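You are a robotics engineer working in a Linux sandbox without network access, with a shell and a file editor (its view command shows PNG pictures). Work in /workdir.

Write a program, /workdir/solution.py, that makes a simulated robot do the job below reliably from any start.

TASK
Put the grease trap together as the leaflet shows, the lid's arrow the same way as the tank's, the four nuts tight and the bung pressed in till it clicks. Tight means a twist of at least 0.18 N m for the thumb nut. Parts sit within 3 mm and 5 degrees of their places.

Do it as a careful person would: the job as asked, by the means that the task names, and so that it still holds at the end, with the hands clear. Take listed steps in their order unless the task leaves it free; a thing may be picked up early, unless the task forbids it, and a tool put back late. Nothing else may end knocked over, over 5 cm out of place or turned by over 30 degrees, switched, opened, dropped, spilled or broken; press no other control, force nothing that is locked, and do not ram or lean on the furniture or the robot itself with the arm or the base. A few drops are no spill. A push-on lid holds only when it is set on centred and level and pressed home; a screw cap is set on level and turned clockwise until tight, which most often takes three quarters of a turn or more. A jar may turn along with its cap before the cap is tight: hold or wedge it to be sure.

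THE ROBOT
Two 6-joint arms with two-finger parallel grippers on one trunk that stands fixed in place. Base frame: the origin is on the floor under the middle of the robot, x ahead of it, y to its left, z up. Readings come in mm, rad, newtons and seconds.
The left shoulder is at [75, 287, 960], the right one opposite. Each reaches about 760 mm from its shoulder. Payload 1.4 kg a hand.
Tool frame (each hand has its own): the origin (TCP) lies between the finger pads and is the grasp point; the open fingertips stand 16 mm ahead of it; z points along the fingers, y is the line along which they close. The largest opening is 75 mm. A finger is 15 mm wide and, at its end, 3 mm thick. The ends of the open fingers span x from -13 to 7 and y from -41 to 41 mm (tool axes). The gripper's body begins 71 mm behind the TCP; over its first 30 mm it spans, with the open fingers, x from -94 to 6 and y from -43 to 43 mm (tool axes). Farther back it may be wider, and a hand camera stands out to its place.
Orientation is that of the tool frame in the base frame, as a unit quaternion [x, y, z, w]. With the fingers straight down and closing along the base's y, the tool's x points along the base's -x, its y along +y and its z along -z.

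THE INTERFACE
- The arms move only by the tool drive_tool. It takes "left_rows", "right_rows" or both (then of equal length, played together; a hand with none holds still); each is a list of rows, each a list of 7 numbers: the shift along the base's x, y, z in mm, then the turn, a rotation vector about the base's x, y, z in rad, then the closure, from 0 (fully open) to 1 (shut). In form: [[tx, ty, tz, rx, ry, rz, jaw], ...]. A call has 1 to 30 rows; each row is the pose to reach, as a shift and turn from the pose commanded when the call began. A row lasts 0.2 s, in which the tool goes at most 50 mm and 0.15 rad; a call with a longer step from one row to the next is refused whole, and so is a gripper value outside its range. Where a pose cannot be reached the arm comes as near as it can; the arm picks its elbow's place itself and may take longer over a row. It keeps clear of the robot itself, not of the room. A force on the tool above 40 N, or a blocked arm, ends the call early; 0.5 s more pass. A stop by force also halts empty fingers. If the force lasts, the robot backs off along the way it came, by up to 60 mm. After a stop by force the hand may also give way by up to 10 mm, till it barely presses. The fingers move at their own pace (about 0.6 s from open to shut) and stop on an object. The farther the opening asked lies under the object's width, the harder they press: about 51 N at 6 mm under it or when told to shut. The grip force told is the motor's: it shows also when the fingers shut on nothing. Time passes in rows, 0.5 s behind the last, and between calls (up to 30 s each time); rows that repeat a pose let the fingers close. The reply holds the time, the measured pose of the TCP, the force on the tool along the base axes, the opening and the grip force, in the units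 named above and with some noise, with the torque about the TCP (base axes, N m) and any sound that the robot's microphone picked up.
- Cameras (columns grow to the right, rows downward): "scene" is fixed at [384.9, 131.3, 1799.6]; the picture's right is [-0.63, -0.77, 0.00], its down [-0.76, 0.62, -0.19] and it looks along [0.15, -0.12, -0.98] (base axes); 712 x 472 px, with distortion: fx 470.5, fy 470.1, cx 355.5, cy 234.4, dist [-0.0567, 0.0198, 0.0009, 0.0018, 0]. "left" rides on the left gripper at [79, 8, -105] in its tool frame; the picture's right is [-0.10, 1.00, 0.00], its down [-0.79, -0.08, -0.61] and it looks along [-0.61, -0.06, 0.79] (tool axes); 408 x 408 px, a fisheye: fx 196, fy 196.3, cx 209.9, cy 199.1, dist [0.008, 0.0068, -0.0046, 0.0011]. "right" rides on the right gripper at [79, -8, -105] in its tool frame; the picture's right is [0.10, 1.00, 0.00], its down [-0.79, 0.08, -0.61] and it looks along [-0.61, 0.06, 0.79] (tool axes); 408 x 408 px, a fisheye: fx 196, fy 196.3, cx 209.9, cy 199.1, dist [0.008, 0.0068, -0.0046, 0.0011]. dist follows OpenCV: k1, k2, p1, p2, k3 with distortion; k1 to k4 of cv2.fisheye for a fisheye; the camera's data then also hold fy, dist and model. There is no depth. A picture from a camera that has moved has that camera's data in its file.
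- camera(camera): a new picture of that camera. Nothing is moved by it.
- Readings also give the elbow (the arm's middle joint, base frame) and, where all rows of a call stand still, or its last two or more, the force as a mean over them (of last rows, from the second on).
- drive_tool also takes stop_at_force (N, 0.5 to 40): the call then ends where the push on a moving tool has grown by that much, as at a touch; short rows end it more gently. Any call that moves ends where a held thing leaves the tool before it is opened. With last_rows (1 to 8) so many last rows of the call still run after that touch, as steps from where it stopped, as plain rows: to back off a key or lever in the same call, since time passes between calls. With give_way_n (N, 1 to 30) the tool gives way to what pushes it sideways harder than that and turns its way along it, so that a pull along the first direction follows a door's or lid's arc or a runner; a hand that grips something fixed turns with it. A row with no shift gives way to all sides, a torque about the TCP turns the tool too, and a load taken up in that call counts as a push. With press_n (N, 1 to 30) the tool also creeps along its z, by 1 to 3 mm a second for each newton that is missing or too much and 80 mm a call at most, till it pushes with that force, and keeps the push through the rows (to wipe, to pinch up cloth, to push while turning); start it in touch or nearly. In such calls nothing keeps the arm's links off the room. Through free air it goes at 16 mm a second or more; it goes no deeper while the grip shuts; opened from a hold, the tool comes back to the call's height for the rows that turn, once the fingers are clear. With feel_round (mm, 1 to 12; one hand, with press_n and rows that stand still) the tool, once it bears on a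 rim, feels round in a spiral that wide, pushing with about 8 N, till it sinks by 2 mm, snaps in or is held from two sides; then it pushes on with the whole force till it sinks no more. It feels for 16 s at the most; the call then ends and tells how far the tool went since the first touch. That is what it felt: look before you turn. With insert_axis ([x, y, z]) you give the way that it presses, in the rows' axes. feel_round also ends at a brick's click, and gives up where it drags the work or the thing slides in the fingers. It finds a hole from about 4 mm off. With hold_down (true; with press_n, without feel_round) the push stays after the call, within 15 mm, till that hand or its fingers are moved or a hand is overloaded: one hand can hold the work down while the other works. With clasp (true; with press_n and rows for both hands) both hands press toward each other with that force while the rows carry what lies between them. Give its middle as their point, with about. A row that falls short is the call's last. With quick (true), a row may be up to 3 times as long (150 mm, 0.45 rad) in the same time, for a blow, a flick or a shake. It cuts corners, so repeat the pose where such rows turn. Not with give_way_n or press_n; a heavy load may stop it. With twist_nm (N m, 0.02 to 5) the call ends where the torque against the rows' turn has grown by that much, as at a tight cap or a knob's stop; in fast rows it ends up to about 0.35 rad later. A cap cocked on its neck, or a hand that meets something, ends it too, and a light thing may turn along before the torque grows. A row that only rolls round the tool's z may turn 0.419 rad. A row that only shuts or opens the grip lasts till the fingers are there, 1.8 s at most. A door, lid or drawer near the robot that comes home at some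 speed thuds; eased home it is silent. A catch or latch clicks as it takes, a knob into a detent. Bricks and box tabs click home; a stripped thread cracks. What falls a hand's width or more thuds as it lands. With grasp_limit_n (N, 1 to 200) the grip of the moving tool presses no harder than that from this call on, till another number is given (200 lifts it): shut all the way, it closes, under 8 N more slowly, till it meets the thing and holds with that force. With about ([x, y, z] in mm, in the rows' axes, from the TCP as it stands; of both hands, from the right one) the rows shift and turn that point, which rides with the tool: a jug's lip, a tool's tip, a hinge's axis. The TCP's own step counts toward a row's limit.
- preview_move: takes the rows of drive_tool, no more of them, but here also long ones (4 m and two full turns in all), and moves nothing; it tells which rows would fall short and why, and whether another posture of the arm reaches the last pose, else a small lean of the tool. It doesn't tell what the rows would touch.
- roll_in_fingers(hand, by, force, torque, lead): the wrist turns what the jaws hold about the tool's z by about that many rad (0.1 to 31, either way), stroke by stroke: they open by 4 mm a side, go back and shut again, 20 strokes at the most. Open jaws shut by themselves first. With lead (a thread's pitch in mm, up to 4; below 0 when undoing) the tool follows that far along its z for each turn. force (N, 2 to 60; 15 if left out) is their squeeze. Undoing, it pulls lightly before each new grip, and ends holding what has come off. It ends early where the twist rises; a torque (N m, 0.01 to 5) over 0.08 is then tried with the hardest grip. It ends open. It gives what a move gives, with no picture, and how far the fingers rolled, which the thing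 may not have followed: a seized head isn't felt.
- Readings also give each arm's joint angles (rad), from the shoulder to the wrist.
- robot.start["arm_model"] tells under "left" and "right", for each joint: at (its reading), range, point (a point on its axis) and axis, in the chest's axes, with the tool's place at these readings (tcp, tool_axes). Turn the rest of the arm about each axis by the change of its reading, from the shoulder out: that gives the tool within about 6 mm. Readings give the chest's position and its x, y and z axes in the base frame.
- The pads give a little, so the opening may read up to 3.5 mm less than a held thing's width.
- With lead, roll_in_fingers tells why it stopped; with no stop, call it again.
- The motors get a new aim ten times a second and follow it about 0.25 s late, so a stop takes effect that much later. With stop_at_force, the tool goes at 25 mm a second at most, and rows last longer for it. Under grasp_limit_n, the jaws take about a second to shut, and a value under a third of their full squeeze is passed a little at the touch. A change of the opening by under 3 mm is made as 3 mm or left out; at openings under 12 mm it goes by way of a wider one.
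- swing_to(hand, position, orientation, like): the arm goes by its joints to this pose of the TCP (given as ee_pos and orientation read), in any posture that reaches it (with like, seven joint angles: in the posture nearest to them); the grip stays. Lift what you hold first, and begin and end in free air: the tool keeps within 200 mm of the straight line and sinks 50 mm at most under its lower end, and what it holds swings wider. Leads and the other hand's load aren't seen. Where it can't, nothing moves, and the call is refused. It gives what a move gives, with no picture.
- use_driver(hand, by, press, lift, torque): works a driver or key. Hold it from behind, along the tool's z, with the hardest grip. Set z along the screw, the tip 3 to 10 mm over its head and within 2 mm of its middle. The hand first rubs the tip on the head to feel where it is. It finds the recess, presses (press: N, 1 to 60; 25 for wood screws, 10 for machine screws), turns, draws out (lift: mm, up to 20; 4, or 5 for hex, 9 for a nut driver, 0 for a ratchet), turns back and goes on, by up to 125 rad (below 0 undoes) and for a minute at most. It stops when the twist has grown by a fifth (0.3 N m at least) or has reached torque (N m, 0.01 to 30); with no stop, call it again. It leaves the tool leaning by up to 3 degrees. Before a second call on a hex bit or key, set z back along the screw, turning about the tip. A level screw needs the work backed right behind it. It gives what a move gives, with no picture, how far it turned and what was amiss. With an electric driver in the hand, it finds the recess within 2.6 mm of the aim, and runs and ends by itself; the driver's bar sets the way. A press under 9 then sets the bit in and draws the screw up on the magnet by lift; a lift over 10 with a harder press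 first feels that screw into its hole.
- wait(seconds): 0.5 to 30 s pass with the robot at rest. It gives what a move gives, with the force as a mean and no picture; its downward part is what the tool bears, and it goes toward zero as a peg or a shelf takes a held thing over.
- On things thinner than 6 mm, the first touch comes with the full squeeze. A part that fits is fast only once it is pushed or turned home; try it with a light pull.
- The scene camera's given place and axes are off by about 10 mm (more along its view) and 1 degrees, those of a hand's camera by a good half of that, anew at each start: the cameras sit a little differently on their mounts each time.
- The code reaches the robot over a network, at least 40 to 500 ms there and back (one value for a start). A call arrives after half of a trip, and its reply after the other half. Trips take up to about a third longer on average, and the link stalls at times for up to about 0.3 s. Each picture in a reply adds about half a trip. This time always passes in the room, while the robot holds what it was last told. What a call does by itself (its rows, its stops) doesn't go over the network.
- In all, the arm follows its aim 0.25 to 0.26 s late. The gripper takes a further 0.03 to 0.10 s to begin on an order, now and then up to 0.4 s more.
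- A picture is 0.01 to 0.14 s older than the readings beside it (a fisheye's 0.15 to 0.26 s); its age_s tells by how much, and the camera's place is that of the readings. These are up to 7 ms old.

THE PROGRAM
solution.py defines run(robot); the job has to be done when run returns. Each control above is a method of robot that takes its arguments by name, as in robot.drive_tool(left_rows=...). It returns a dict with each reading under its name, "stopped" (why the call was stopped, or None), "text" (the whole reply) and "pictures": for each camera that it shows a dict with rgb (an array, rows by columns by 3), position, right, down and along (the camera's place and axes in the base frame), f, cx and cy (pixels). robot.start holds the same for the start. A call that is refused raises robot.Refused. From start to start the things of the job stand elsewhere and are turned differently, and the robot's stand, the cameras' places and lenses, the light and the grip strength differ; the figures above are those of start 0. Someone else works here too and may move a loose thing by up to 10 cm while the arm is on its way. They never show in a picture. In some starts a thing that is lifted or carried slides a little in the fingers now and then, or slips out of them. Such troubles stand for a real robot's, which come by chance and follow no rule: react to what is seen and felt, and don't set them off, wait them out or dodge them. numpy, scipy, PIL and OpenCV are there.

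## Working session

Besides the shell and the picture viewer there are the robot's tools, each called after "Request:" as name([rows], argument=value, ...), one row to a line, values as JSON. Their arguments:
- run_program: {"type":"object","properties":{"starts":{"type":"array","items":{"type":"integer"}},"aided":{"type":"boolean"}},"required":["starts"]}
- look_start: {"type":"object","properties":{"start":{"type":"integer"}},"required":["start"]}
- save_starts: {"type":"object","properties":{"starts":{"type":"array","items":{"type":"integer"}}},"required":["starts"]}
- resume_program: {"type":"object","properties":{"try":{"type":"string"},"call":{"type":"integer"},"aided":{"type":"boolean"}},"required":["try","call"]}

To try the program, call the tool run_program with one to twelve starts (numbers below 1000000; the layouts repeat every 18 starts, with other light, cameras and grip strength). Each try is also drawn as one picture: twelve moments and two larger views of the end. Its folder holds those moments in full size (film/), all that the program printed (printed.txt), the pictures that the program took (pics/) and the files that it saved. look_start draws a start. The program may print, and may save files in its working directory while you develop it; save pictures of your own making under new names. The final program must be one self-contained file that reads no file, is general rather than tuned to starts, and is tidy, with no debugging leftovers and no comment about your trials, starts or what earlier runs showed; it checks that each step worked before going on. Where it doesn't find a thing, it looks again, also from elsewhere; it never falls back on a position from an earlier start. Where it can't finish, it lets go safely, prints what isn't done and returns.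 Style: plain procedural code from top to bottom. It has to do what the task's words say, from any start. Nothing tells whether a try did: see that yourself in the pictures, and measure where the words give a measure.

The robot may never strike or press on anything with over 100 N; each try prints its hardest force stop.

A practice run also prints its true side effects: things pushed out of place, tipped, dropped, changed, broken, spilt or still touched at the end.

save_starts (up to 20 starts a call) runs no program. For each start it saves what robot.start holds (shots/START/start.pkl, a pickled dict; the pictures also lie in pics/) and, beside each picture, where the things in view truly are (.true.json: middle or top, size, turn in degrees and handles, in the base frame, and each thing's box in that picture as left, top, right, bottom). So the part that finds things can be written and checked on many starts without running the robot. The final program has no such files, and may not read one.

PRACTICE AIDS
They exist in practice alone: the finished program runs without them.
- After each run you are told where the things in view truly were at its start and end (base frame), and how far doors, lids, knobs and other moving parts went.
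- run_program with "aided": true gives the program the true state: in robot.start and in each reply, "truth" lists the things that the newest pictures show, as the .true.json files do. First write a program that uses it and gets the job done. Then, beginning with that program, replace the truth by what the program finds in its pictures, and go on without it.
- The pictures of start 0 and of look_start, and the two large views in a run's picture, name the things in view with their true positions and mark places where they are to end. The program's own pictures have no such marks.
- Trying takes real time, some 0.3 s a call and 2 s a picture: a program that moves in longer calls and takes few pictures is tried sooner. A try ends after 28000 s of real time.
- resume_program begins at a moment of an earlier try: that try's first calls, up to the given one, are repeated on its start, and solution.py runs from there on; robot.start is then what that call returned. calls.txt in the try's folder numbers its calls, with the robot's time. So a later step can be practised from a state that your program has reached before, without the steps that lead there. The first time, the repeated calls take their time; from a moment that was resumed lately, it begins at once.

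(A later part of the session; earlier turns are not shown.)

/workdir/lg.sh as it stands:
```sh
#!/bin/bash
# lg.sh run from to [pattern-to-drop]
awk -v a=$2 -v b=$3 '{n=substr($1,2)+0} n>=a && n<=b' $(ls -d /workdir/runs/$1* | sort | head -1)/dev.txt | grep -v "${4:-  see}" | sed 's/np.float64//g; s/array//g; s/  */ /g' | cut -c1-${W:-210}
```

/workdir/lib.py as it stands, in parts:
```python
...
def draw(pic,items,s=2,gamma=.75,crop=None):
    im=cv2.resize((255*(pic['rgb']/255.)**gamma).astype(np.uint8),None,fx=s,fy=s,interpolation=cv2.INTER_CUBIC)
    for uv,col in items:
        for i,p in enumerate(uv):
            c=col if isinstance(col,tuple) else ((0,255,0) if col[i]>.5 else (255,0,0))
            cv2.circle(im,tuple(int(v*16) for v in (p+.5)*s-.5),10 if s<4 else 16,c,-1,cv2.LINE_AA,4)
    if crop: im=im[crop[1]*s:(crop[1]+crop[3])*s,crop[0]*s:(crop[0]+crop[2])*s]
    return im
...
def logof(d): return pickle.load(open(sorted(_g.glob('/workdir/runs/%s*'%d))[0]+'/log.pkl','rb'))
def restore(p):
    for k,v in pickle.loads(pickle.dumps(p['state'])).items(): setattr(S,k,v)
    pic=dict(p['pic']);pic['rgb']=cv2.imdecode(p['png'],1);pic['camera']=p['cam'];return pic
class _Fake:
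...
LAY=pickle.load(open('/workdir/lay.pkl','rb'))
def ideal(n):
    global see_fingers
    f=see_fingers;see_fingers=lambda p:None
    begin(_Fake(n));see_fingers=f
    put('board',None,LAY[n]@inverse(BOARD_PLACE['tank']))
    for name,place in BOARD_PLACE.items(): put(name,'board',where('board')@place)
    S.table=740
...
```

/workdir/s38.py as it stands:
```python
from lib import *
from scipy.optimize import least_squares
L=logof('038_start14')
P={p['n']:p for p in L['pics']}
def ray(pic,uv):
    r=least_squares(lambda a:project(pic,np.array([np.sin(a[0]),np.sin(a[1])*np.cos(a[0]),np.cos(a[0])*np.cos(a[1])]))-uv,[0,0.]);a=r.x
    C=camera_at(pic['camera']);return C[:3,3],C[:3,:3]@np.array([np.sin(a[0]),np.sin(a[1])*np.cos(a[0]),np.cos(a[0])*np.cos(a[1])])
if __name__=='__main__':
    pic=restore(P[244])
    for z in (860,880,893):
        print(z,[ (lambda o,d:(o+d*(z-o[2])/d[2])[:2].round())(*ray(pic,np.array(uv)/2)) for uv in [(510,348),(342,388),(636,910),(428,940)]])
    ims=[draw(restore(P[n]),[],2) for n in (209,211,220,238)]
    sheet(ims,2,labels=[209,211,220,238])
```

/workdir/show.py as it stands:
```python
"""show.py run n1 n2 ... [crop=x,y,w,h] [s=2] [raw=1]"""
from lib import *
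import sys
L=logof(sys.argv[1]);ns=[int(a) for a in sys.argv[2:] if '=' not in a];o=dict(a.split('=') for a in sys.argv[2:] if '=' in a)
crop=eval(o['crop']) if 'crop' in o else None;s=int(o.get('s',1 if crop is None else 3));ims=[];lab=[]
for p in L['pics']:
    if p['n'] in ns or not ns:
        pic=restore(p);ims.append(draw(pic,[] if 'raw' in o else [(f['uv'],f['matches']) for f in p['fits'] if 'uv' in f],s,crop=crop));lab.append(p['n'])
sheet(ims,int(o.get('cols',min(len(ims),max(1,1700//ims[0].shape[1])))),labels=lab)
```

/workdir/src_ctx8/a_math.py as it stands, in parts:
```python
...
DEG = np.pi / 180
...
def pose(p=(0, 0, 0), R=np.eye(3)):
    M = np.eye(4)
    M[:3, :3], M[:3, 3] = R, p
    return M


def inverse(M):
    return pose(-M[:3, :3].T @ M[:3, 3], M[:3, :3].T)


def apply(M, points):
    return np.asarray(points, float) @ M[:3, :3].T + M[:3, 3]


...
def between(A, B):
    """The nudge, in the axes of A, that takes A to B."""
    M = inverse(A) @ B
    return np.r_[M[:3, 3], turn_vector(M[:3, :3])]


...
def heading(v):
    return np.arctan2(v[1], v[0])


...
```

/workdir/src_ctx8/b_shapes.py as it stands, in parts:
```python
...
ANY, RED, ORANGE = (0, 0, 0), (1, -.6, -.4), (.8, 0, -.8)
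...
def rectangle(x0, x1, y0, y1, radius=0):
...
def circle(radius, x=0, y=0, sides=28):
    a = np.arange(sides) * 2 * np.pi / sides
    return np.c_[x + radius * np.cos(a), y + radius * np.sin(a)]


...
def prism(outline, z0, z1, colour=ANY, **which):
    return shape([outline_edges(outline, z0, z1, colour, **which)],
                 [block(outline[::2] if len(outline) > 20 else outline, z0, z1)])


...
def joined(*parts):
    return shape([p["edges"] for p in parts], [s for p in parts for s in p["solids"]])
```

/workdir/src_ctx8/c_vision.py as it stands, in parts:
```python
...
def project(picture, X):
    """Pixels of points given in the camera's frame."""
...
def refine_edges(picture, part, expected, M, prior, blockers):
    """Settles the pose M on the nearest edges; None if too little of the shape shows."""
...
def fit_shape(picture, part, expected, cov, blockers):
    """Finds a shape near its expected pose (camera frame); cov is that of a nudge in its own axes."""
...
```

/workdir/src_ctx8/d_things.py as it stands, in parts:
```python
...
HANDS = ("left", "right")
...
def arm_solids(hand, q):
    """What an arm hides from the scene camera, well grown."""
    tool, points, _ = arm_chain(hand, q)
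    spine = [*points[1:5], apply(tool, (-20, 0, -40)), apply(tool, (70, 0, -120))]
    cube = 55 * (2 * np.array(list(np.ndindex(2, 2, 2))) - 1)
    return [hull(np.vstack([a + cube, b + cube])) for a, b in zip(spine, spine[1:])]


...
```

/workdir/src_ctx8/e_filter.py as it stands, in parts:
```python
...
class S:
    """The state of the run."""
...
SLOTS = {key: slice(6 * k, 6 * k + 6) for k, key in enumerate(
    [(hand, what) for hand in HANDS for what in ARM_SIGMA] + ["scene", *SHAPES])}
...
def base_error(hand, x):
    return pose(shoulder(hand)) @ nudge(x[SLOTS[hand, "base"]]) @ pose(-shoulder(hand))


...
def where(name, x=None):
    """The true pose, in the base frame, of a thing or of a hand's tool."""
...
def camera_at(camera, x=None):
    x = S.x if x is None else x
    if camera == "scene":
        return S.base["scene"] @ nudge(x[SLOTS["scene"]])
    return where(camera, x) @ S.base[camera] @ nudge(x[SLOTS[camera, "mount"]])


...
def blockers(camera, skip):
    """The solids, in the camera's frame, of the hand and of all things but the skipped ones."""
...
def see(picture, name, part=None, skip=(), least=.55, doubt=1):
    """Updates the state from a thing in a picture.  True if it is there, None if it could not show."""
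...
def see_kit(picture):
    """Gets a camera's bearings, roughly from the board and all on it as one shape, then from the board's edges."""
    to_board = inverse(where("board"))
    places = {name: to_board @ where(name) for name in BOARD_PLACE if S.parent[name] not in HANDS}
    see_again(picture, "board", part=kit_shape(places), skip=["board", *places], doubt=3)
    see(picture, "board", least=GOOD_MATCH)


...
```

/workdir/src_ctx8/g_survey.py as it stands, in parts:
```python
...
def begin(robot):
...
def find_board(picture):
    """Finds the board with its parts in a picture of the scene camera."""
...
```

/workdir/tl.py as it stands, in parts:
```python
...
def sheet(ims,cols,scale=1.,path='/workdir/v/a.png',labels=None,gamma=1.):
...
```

View /workdir/v/a.png

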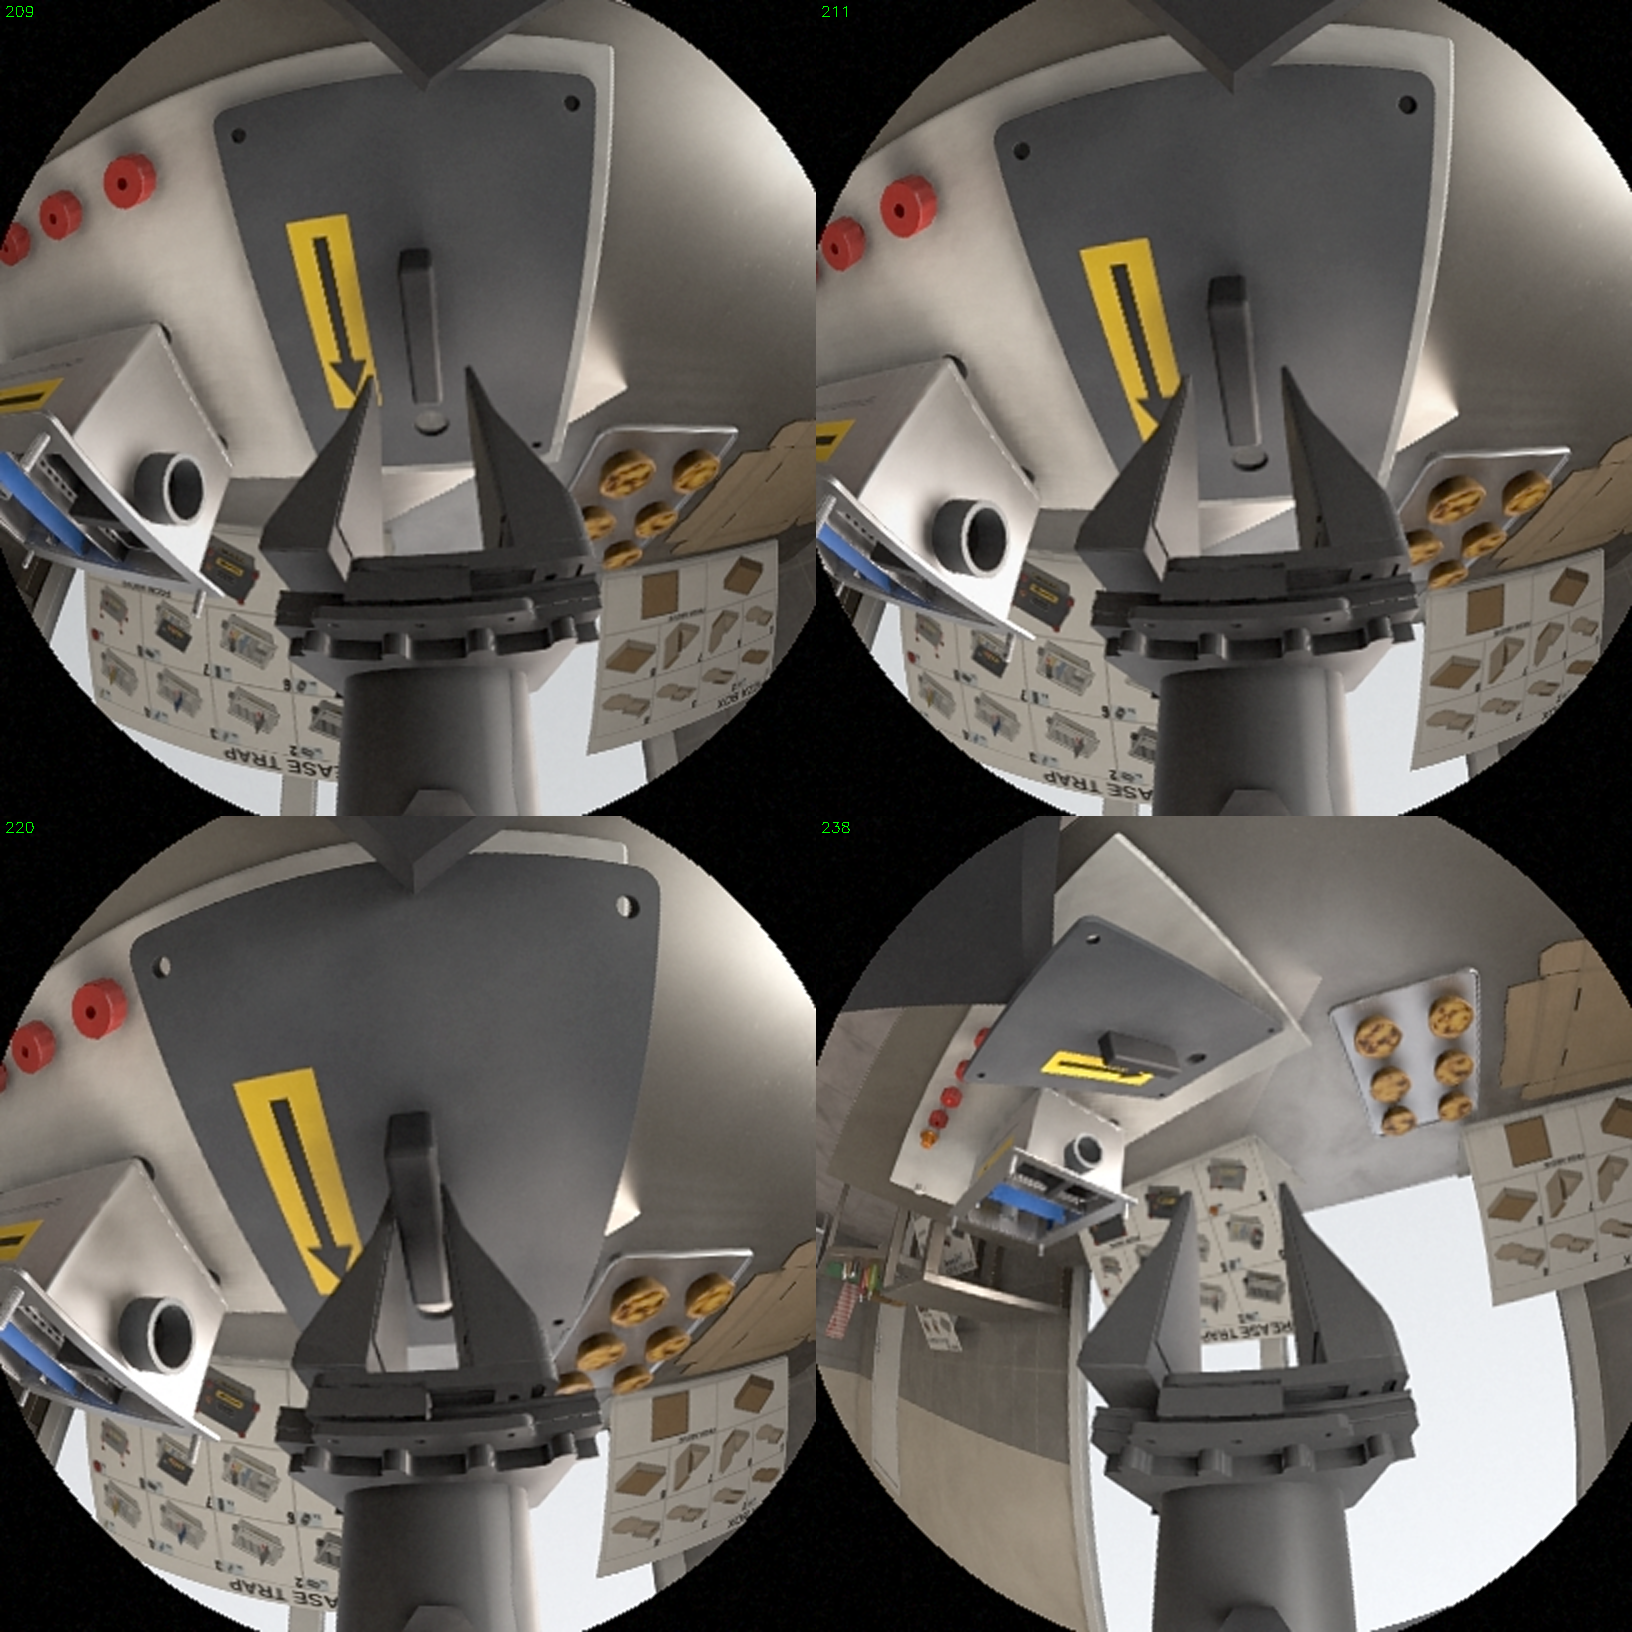

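```bash
cd /workdir; cat > s39.py <<'EOF'
from s38 import *
def tri(obs):
    A=np.zeros((3,3));b=np.zeros(3);R=[]
    for n,uv in obs:
        o,d=ray(restore(P[n]),np.array(uv)/2);M=np.eye(3)-np.outer(d,d);A+=M;b+=M@o;R.append((o,M))
    x=np.linalg.solve(A,b);return x.round(1),[round(np.linalg.norm(M@(x-o)),1) for o,M in R]
print('top',tri([(209,(427,78)),(211,(417,72)),(220,(415,46)),(244,(510,348))]))
print('top',tri([(209,(427,78)),(211,(417,72)),(220,(415,46))]))
print('bottom',tri([(209,(425,92)),(211,(417,92)),(220,(414,77))]))
restore(P[220]);print(base_error('left',S.x).round(3),S.x[SLOTS['left','base']], where('lid')[:3,3],where('tank')[:3,3], S.x[SLOTS['scene']])
for n in range(18):
    ideal(n);M=where('lid');own=apply(inverse(M),(160,410,0));print(n,M[:2,3].round(),round(heading(M[:3,0])/DEG),'corner in lid frame',own[:2].round(), 'nut1',where('nut 1')[:2,3].round())
EOF
python3 s39.py
```

```text
top (array([153.5, 421.1, 838.7]), [np.float64(1.3), np.float64(0.6), np.float64(2.1), np.float64(3.6)])
top (array([154.5, 423.1, 864.7]), [np.float64(0.1), np.float64(0.3), np.float64(0.3)])
bottom (array([154.8, 423.6, 824.8]), [np.float64(0.5), np.float64(0.5), np.float64(0.4)])
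[[ 1.   -0.   -0.01 -8.41]
 [ 0.    1.   -0.01 -7.43]
 [ 0.01  0.01  1.   -1.93]
 [ 0.    0.    0.    1.  ]] [-21.41 -13.38   0.63   0.01  -0.01   0.  ] [227.45 504.61 788.59] [464.28 381.53 749.96] [-1.16 -3.12  4.84  0.    0.01  0.  ]
0 [537. 184.] -3 corner in lid frame [-388.  206.] nut1 [425.  53.]
1 [251. 532.] 44 corner in lid frame [-150.  -25.] nut1 [270. 361.]
2 [245. 522.] 49 corner in lid frame [-140.  -10.] nut1 [279. 353.]
3 [282. 547.] 39 corner in lid frame [-182.  -30.] nut1 [287. 375.]
4 [234. 521.] 44 corner in lid frame [-130.  -29.] nut1 [253. 350.]
5 [519. 218.] 0 corner in lid frame [-359.  192.] nut1 [414.  81.]
6 [565. 198.] -5 corner in lid frame [-422.  176.] nut1 [448.  70.]
7 [231. 543.] 47 corner in lid frame [-145.  -39.] nut1 [259. 373.]
8 [290. 586.] 40 corner in lid frame [-213.  -51.] nut1 [298. 413.]
9 [541. 203.] -3 corner in lid frame [-391.  187.] nut1 [429.  72.]
10 [237. 509.] 49 corner in lid frame [-125.   -7.] nut1 [271. 340.]
11 [389. 244.] 3 corner in lid frame [-220.  177.] nut1 [292. 102.]
12 [265. 547.] 40 corner in lid frame [-169.  -37.] nut1 [273. 374.]
13 [232. 522.] 47 corner in lid frame [-131.  -24.] nut1 [260. 352.]
14 [237. 517.] 53 corner in lid frame [-132.   -3.] nut1 [284. 351.]
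15 [239. 524.] 44 corner in lid frame [-136.  -27.] nut1 [258. 353.]
16 [282. 558.] 42 corner in lid frame [-190.  -28.] nut1 [296. 386.]
17 [227. 509.] 48 corner in lid frame [-119.  -16.] nut1 [259. 339.]
```

```bash
cd /workdir; python3 show.py 038_start6 942 946 950 957 972 1000 crop=150,120,120,120 s=5 cols=3; cp v/a.png v/b.png;  python3 show.py 038_start6 942 946 950 957 972 1000 crop=150,120,120,120 s=5 cols=3 raw=1
```

```text
(no output)
```

View /workdir/v/b.png

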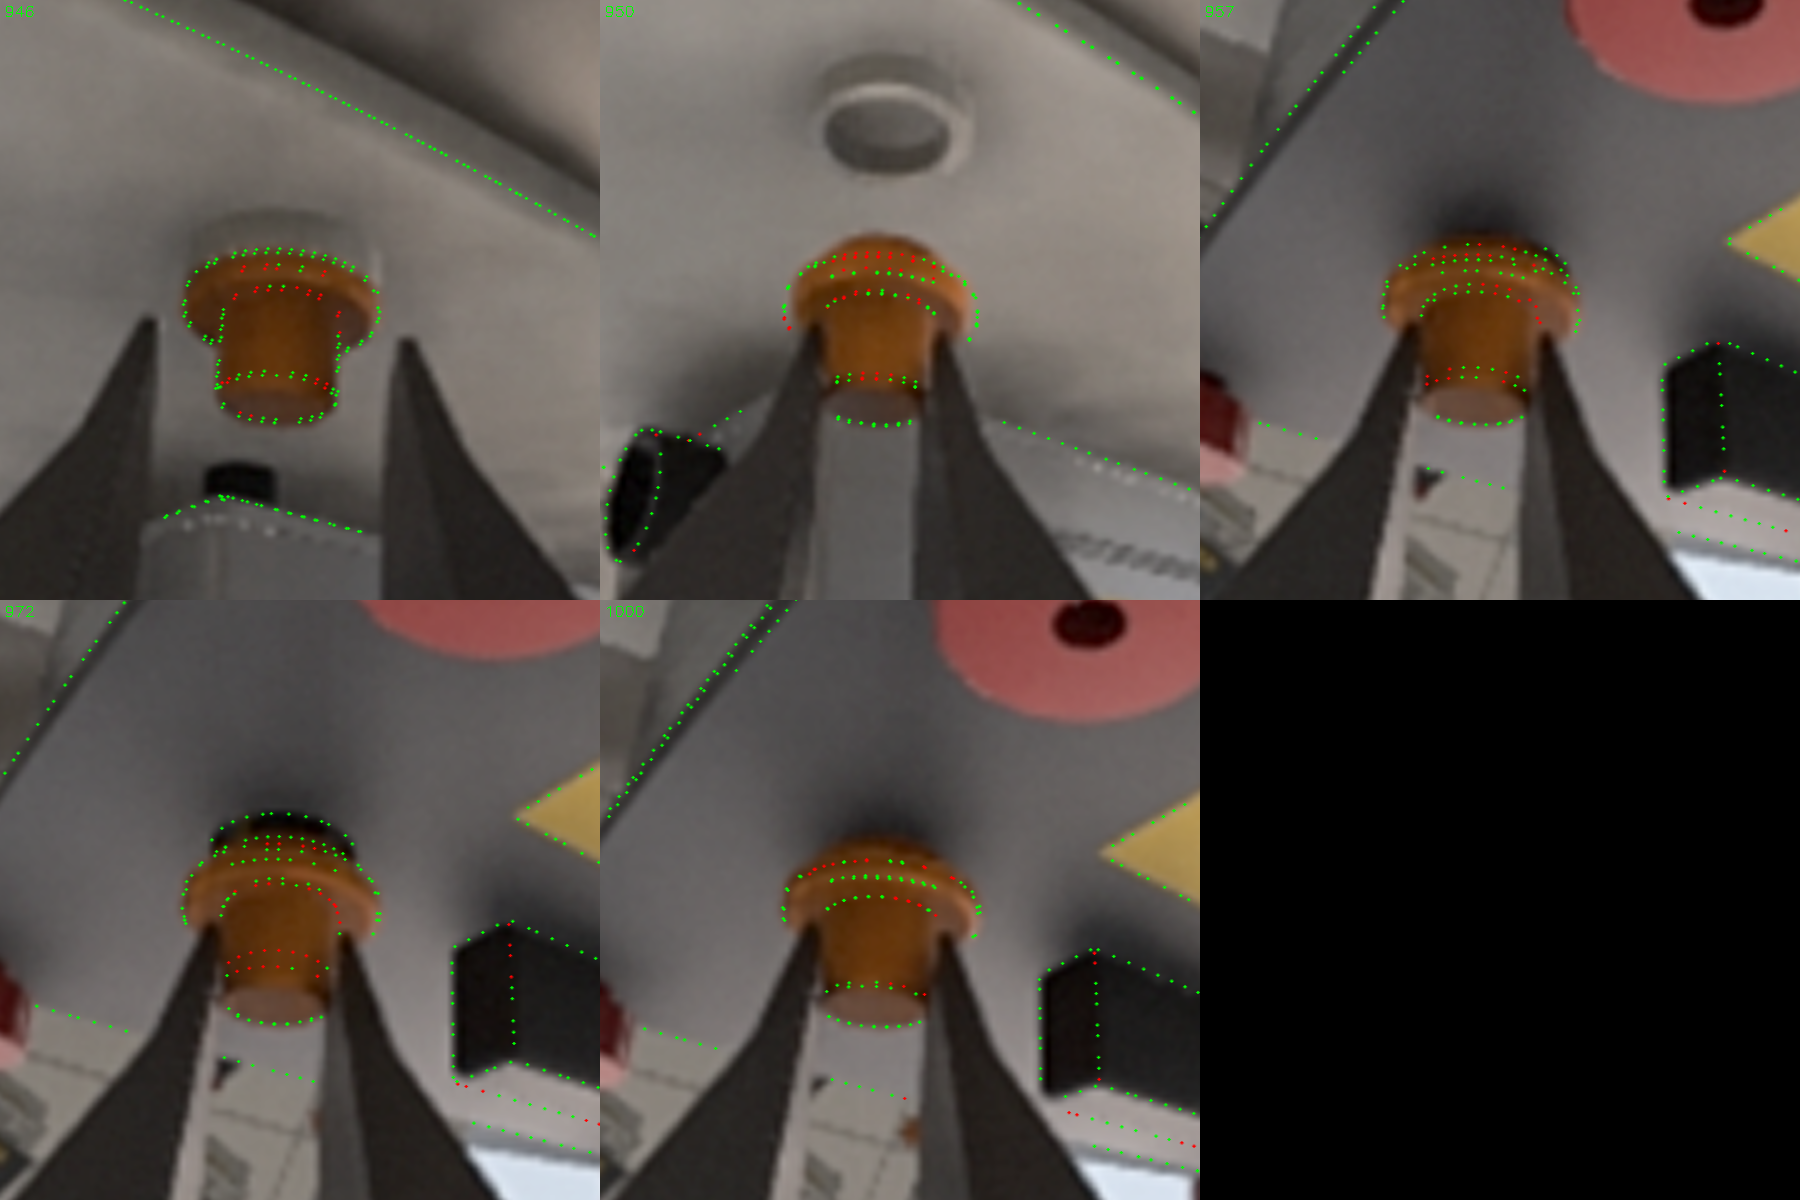

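```bash
cd /workdir; python3 - <<'EOF'
from lib import *
L=logof('038_start6')
P={p['n']:p for p in L['pics']}
print([t for t in P[946]['truth'] if 'bung' in t['name'] or 'nut' in t['name']][-2:])
ims=[];lab=[]
for n in (940,943,946,950,955,993):
    if n not in P: print('no',n);continue
    pic=restore(P[n]);M=inverse(camera_at('right'))@where('bung')
    it=[]
    for r,z,c in [(14.7,8,(0,255,0)),(14.7,11,(0,255,255)),(8.8,11,(255,0,0)),(8.8,24,(255,0,255)),(8.8,26,(255,255,0)),(11,0,(0,0,255))]:
        it.append((project(pic,apply(M,np.c_[circle(r,sides=40),np.full(40,z)])),c))
    c=project(pic,apply(M,(0,0,12))).astype(int)
    ims.append(draw(pic,it,8,crop=(c[0]-35,c[1]-35,70,70)));lab.append(n)
sheet(ims,3,labels=lab)
EOF
```

```text
[{'name': 'thumb nut', 'centre': [674.0, 54.0, 880.0], 'size': [28.0, 28.0, 18.0], 'yaw': 151.0, 'tilt': 0, 'foot_top_z': [871.0, 889.0]}, {'name': 'inspection bung', 'centre': [428.0, -169.0, 765.0], 'size': [30.0, 30.0, 24.0], 'yaw': -95.0, 'tilt': 0, 'foot_top_z': [753.0, 777.0]}]
no 940
```

View /workdir/v/a.png

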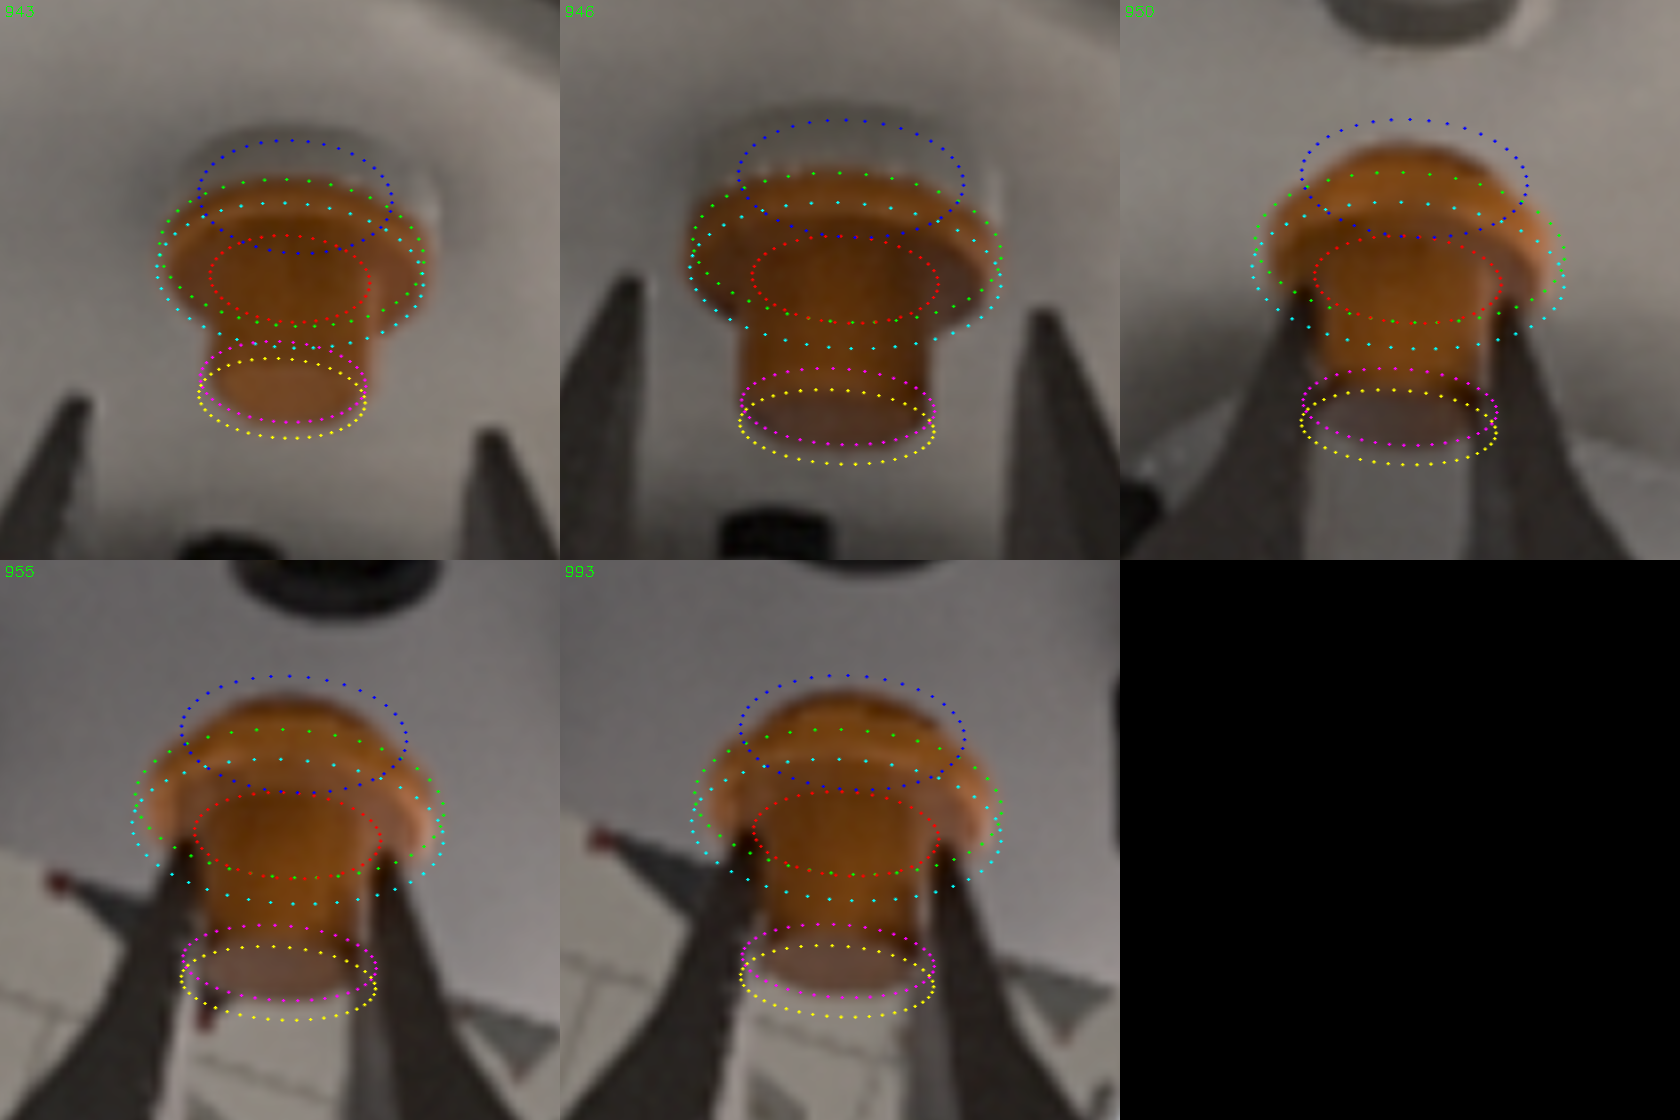

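```bash
cd /workdir; cat > s40.py <<'EOF'
from lib import *
from scipy.optimize import minimize
L=logof('038_start6')
P={p['n']:p for p in L['pics']}
def model(v,held):
    rf,z0,z1,rk,zt,rp,zp=v[:7]
    parts=[prism(circle(rf),z0,z1,ORANGE),prism(circle(rk),z1,zt,bottom=False)]
    if held: parts.append(prism(circle(rp),zp,z0,ORANGE,top=False))
    return joined(*parts)
D=[]
for n,held in [(941,0),(943,0),(946,0),(981,0),(983,0),(986,0),(950,1),(955,1),(990,1),(993,1),(995,1)]:
    if n not in P: print('no',n);continue
    pic=restore(P[n]);M=inverse(camera_at('right'))@where('bung');D.append((n,held,pic,M,blockers('right',('bung',)),(inverse(where('bung'))@where('right'))[:3,1]))
def score(v,verbose=False):
    tot=0
    for n,held,pic,M,bl,y in D:
        part=model(v,held)
        if held:
            A=np.eye(4);A[:3,:3]-=np.outer(y,y)*v[7]/10;part['edges'][:,:3]=apply(A,part['edges'][:,:3])
        f=refine_edges(pic,part,M,M,np.diag(1/np.square([1,1,.5,.005,.005,.005])),bl)
        tot+=f['score']/f['count']*50
        if verbose: print(n,held,f['count'],round(f['match'],2),round(f['score'],1),between(M,f['pose'])[:3])
    return tot
v=np.array([14.7,8,11.5,8.8,24.5,9.5,1.5,1.]);best=score(v)
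for step in (.8,.4,.4,.2):
    for k in range(8):
        for s in (1,-1):
            while True:
                w=v.copy();w[k]+=s*step;t=score(w)
                if t>best: v,best=w,t
                else: break
    print(v,best)
score(v,True)
EOF
time python3 s40.py
```

```text
[14.7  7.2 11.5  8.8 24.5  9.5  1.5  0.2] 128.58686381518135
[14.3  7.2 11.5  8.4 24.9  9.1  1.5  0.2] 141.8361323063952
[14.3  7.2 11.5  8.4 24.9  9.1  1.5  0.2] 141.8361323063952
[14.3  7.2 11.5  8.4 24.9  9.1  1.5  0.2] 141.8361323063952
941 0 51 0.83 14.2 [-0.79  0.9   0.21]
943 0 55 0.85 16.7 [-0.52  0.    0.09]
946 0 66 0.84 18.3 [0.37 0.21 0.18]
981 0 50 0.82 12.7 [-0.08  1.3   0.26]
983 0 55 0.86 16.9 [0.29 0.45 0.13]
986 0 64 0.83 16.2 [-1.05  0.2   0.23]
950 1 53 0.8 13.7 [-0.37  0.39 -0.16]
955 1 54 0.79 12.5 [-0.14  0.02 -0.28]
990 1 51 0.8 12.9 [-0.06 -0.11 -0.38]
993 1 50 0.79 11.4 [ 0.1  -0.25 -0.48]
995 1 53 0.76 10.2 [ 0.62 -1.28 -0.15]
real	0m7.688s
user	0m7.613s
sys	0m0.216s
```

```bash
cd /workdir; grep -l "snap" runs/*/dev.txt; W=170 ./lg.sh 038_start6 1081 1175 "^ \|^$\|  see\|  load" | sed 's/ F \[.*open/ open/; s/ lag \[.*//; s/\.00//g' | head -70
```

```text
runs/026_start11/dev.txt
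[1081] closing in [-0.4 -0.5 0.3 -0. 0. 0.2] open 34.60 grip 0.10
[1081] closed in [-0.4 -0.5 0.3 -0. 0. 0.2]
[1081] == round bung t=1862 real=1236
[1082] shut open 14.70 grip 50.40
[1083] lifted 0 25.53 [ 0.7 -1. 0.1 0.2 0.1 0.2] open 14.70 grip 49.70
[1085] truth bung [ 152.8 -146.2 34.5] yaw 181 tilt 1 | belief [ 151.8 -146.2 34.5] yaw 3.1 tilt 0.4
[1085] == took bung t=1867 real=1240
[1087] crept 1.66
[1090] truth bung [ 83. -1.5 144.5] yaw 177 tilt 1 | belief [ 81.1 -1.7 144.1] yaw -0.7 tilt 0.3
[1092] SLID
[1092] holds 4.45 6.66 4.26
[1092] truth bung [ 82.2 -2.6 123.5] yaw 178 tilt 1 | belief [ 82.8 -4.3 124.5] yaw -0.2 tilt 4.1
[1097] SLID
[1097] holds 6.15 6.64 2.42
[1097] truth bung [ 77.5 1.8 122.5] yaw 178 tilt 1 | belief [ 79.1 -1.1 124.9] yaw 0.4 tilt 3.6
[1102] truth bung [ 78.5 1.9 119.5] yaw 177 tilt 1 | belief [ 80.2 -0.8 121.8] yaw -0.5 tilt 3.2
[1107] truth bung [ 77.5 1.8 120.5] yaw 178 tilt 2 | belief [ 79.1 -1.7 122.5] yaw -0.0 tilt 2.6
[1113] truth bung [ 78.4 2.9 118.5] yaw 178 tilt 5 | belief [ 79.5 -0.1 119.9] yaw 0.1 tilt 0.4
[1113] in hole [0.6 7.9 0. ] open 16.40 grip 50
[1115] truth bung [ 78.4 2.9 117.5] yaw 178 tilt 5 | belief [ 80.1 -0.6 119.8] yaw -0.4 tilt 0.4
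[1115] in hole [0.6 7.8 0. ] open 16.40 grip 50.50
[1117] truth bung [ 79.3 3.1 118.5] yaw 177 tilt 5 | belief [ 80.4 -0.6 119.7] yaw -0.4 tilt 0.3
[1117] in hole [0.7 7.7 0. ] open 16.40 grip 49.60
[1119] truth bung [ 79.5 2.1 117.5] yaw 178 tilt 5 | belief [ 80.6 -0.8 119.7] yaw 0.1 tilt 0.7
[1119] in hole [0.9 7.7 0. ] open 16.40 grip 50.60
[1121] truth bung [ 79.5 2.1 117.5] yaw 178 tilt 5 | belief [ 80.9 -1.1 119.5] yaw -0.2 tilt 0.3
[1121] in hole [1.4 7.5 0. ] open 16.40 grip 49.90
[1121] TROUBLE bung the bung does not find its hole
[1121] == trouble bung t=1926 real=1302
[1128] plan bung 10.35 right lean 0.0 [ 0. 0. 19.4] 30 take reach/room 144 5.50 short 0 leave reach/room [43, 32] 3.60
[1133] truth bung [ 147.8 -138.8 0.5] yaw 181 tilt 0 | belief [ 148. -138.8 -0.6] yaw 3.2 tilt 0.4
[1135] closing in [-0.7 -0.6 0.3 0. -0.1 0.3] open 36.40 grip 0
[1135] closed in [-0.7 -0.6 0.3 0. -0.1 0.3]
[1135] == round bung t=1949 real=1317
[1136] shut open 14.70 grip 50.20
[1137] lifted 0 24.92 [ 0. -0.2 1.2 0. 0.1 0.1] open 14.70 grip 49.90
[1139] truth bung [ 151.6 -144.3 34.5] yaw 181 tilt 1 | belief [ 150.8 -144.4 34.8] yaw 3.0 tilt 0.2
[1139] == took bung t=1955 real=1321
[1142] crept 1.75
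[1144] truth bung [ 83.7 0.7 152.5] yaw 177 tilt 1 | belief [ 82.3 0.2 152.3] yaw -0.5 tilt 0.7
[1146] SLID
[1146] holds 5.35 6.45 4.08
[1146] truth bung [ 82. -1.6 123.5] yaw 178 tilt 1 | belief [ 82.4 -3.7 125.4] yaw 0.1 tilt 4.4
[1151] truth bung [ 79.3 3.1 121.5] yaw 178 tilt 1 | belief [ 79.3 0.5 123.4] yaw 0.1 tilt 3.1
[1156] truth bung [ 79.6 1.1 123.5] yaw 178 tilt 1 | belief [ 79.6 -0.7 124.9] yaw 0.0 tilt 3.1
[1161] truth bung [ 78.4 2.9 124.5] yaw 178 tilt 1 | belief [ 78.9 0.7 126.3] yaw -0.2 tilt 2.5
[1167] SLID
[1167] holds 6.68 6.38 2.72
[1167] truth bung [ 81.7 0.4 117.5] yaw 178 tilt 3 | belief [ 82.3 -2.8 119.3] yaw -0.0 tilt 1.5
[1167] in hole [3.9 7.3 0. ] open 16.40 grip 49.60
[1169] truth bung [ 81.9 -0.6 117.5] yaw 177 tilt 4 | belief [ 82.3 -3.1 119.2] yaw -0.2 tilt 0.5
[1169] in hole [3.9 7.2 0. ] open 16.40 grip 49.40
[1171] truth bung [ 81.7 0.4 117.5] yaw 177 tilt 4 | belief [ 82.5 -2.9 119. ] yaw -0.4 tilt 0.7
[1171] in hole [4. 7. 0.] open 16.40 grip 49.50
[1173] truth bung [ 81.9 -0.6 117.5] yaw 178 tilt 4 | belief [ 82.3 -3. 119.1] yaw -0.0 tilt 0.4
[1173] in hole [3.9 7.1 0. ] open 16.40 grip 50.10
[1175] truth bung [ 81.7 0.4 117.5] yaw 177 tilt 4 | belief [ 82.7 -3. 119.4] yaw -0.2 tilt 0.6
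[1175] in hole [4.1 7.4 0. ] open 16.40 grip 50
[1175] TROUBLE bung the bung does not find its hole
[1175] == trouble bung t=2014 real=1386
[1175] EXC Traceback (most recent call last):
[1175] end real=1386
```

```bash
cd /workdir; grep -n "bung\|snap\|in hole\|press" runs/026_start11/dev.txt | grep -v "  see\|  load" | sed 's/ F \[.*open/ open/; s/ lag \[.*//; s/\.00//g; s/  */ /g' | cut -c1-170 | tail -60
```

```text
1:[284] bung (np.float64(23.964896127803417), 'right', 0) [ 0. 0. 17.8] 5
5:[287] truth bung [ 116.5 -146.3 0.5] yaw 0 tilt 0 | belief [ 115.2 -146.6 -0.2] yaw 0.1 tilt 0.1
9:[289] truth bung [ 116.5 -146.3 0.5] yaw 0 tilt 0 | belief [ 115.2 -146.7 -0.2] yaw 0.1 tilt 0.1
13:[292] truth bung [ 116.5 -146.3 0.5] yaw 0 tilt 0 | belief [ 115.2 -146.7 -0. ] yaw 0.1 tilt 0.1
23:[298] truth bung [ 115.6 -144.2 29.5] yaw 0 tilt 0 | belief [ 114.5 -145.3 29.4] yaw 40.0 tilt 0.7
30:[302] truth bung [ 83.1 -0.3 121.5] yaw -40 tilt 1 | belief [ 81.6 -0.7 121.3] yaw -0.4 tilt 0.3
34:[307] truth bung [ 82.1 0.7 124.5] yaw -40 tilt 0 | belief [ 81.5 0.8 124.2] yaw -0.2 tilt 0.4
38:[309] truth bung [ 82.1 0.7 125.5] yaw -40 tilt 0 | belief [ 82.1 -0.9 126.3] yaw -0.4 tilt 0.5
42:[314] truth bung [ 80.2 1.8 122.5] yaw -39 tilt 1 | belief [ 81.1 -0.1 123.7] yaw -0.1 tilt 0.6
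47:[320] truth bung [ 81.2 1.8 119.5] yaw -39 tilt 1 | belief [ 81.5 0.3 121.3] yaw 0.1 tilt 0.3
52:[322] truth bung [ 81.2 1.8 118.5] yaw -39 tilt 1 | belief [ 81.9 0.1 120.2] yaw 0.1 tilt 0.1
54:[322] == in hole t=534 real=50
58:[324] truth bung [ 81.2 1.8 115.5] yaw -39 tilt 0 | belief [ 81.2 -0.3 116.9] yaw 0.1 tilt 0.5
63:[326] truth bung [ 81.2 1.8 115.5] yaw -39 tilt 0 | belief [ 81. -0.3 116.9] yaw 0.1 tilt 0.4
68:[328] truth bung [ 81.2 1.8 115.5] yaw -39 tilt 1 | belief [ 80.5 -0.5 116.6] yaw 0.1 tilt 0.2
70:[329] !! heard: snap
74:[330] truth bung [ 81.2 1.8 112.5] yaw -39 tilt 1 | belief [ 81.7 -0. 113.3] yaw -0.2 tilt 0.0
79:[332] truth bung [ 81.2 1.8 112.5] yaw -39 tilt 1 | belief [ 81. -0.3 113.2] yaw -0.2 tilt 0.0
84:[334] truth bung [ 81.2 1.8 112.5] yaw -39 tilt 1 | belief [ 81.5 -0.2 112.5] yaw 0.3 tilt 9.2
89:[336] truth bung [ 82.1 0.7 113.5] yaw -39 tilt 6 | belief [ 82.1 -0.8 113.7] yaw 0.6 tilt 1.1
94:[338] truth bung [ 82.1 0.7 113.5] yaw -39 tilt 6 | belief [ 81.9 -1. 110.2] yaw 0.5 tilt 5.0
98:[341] truth bung [ 81.2 0.8 113.5] yaw -39 tilt 3 | belief [ 83.2 -0.1 108.3] yaw 0.5 tilt 5.1
```

```bash
cd /workdir; cat s34.py | head -20; cat > s41.py <<'EOF'
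from lib import *
from lib import _Fake
from scipy.optimize import least_squares
import json
ims=[]
for n in (0,1,3,5,8,11,14,17):
    pic=begin(_Fake(n));find_board(pic)
    for k in range(2): see_kit(pic); see(pic,'tank')
    T=LAY[n]@inverse(where('tank'))   # belief -> truth
    C=T@camera_at('scene')
    part=prism(rectangle(-80,160,-430,430),827,867)
    f=fit_shape(pic,part,inverse(C),np.diag(np.square([8,8,8,.003,.003,.008])),[planes @ camera_at('scene') for hand in HANDS for planes in arm_solids(hand, S.q[hand])])
    d=between(inverse(C)@pose((160,0,867)),f['pose']@pose((160,0,867)))
    print(n,'gauge',(apply(T,(160,430,867))-(160,430,867)).round(),f['count'],round(f['match'],2),d*(1,1,1,57,57,57))
    ims.append(draw(pic,[(f['samples']['uv'],f['matches'])],1))
sheet(ims[:6],2)
EOF
python3 s41.py
```

```text
exec(open("lib.py").read())
import os,json,time
def log(*a): pass
out=[]
for n in sorted(map(int,os.listdir('shots'))):
    r=_Fake(n); pic=begin(r); ok=find_board(pic)
    t=[t for t in list(json.load(open(_g.glob('shots/%d/pics/*scene*.true.json'%n)[0])).values())[-1] if 'tank' in t['name']]
    if not t: out.append('%d:%s?'%(n,ok)); continue
    t=t[0]; f=try_fit(pic,'board',kit_shape(BOARD_PLACE),skip=SHAPES)[0]
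    out.append('%d:%s %.0f %.0f m%.2f'%(n,ok,np.linalg.norm(where('tank')[:2,3]-t['centre'][:2]),wrap(heading(where('tank')[:3,0])-t['yaw']*DEG)/DEG,f['match']))
print(' | '.join(out))
0 gauge [18. -3.  3.] 100 0.78 [14.72 -0.55 16.97 -0.06  0.12 -0.52]
1 gauge [-13.  -6.  -5.] 303 0.69 [ 17.18 -16.46  31.73   0.07   0.11  -0.32]
3 gauge [ 6. -2.  4.] 98 0.89 [-0.68 -1.92 -0.03  0.01 -0.   -0.64]
5 gauge [ 9. 13. -6.] 100 0.76 [11.68 -0.7  10.6   0.01  0.08 -0.17]
8 gauge [20. -9.  5.] 138 0.67 [12.54 -0.98 20.09  0.02  0.1  -0.24]
11 gauge [ 3. 10.  1.] 105 0.92 [ 1.62  0.81  0.1  -0.01  0.01 -0.09]
14 gauge [20. 23. -2.] 166 0.88 [ 4.99 -0.97  8.37 -0.06  0.03 -0.69]
17 gauge [9. 4. 6.] 123 0.82 [ 4.24 -1.11 -0.19 -0.01  0.   -0.43]
```

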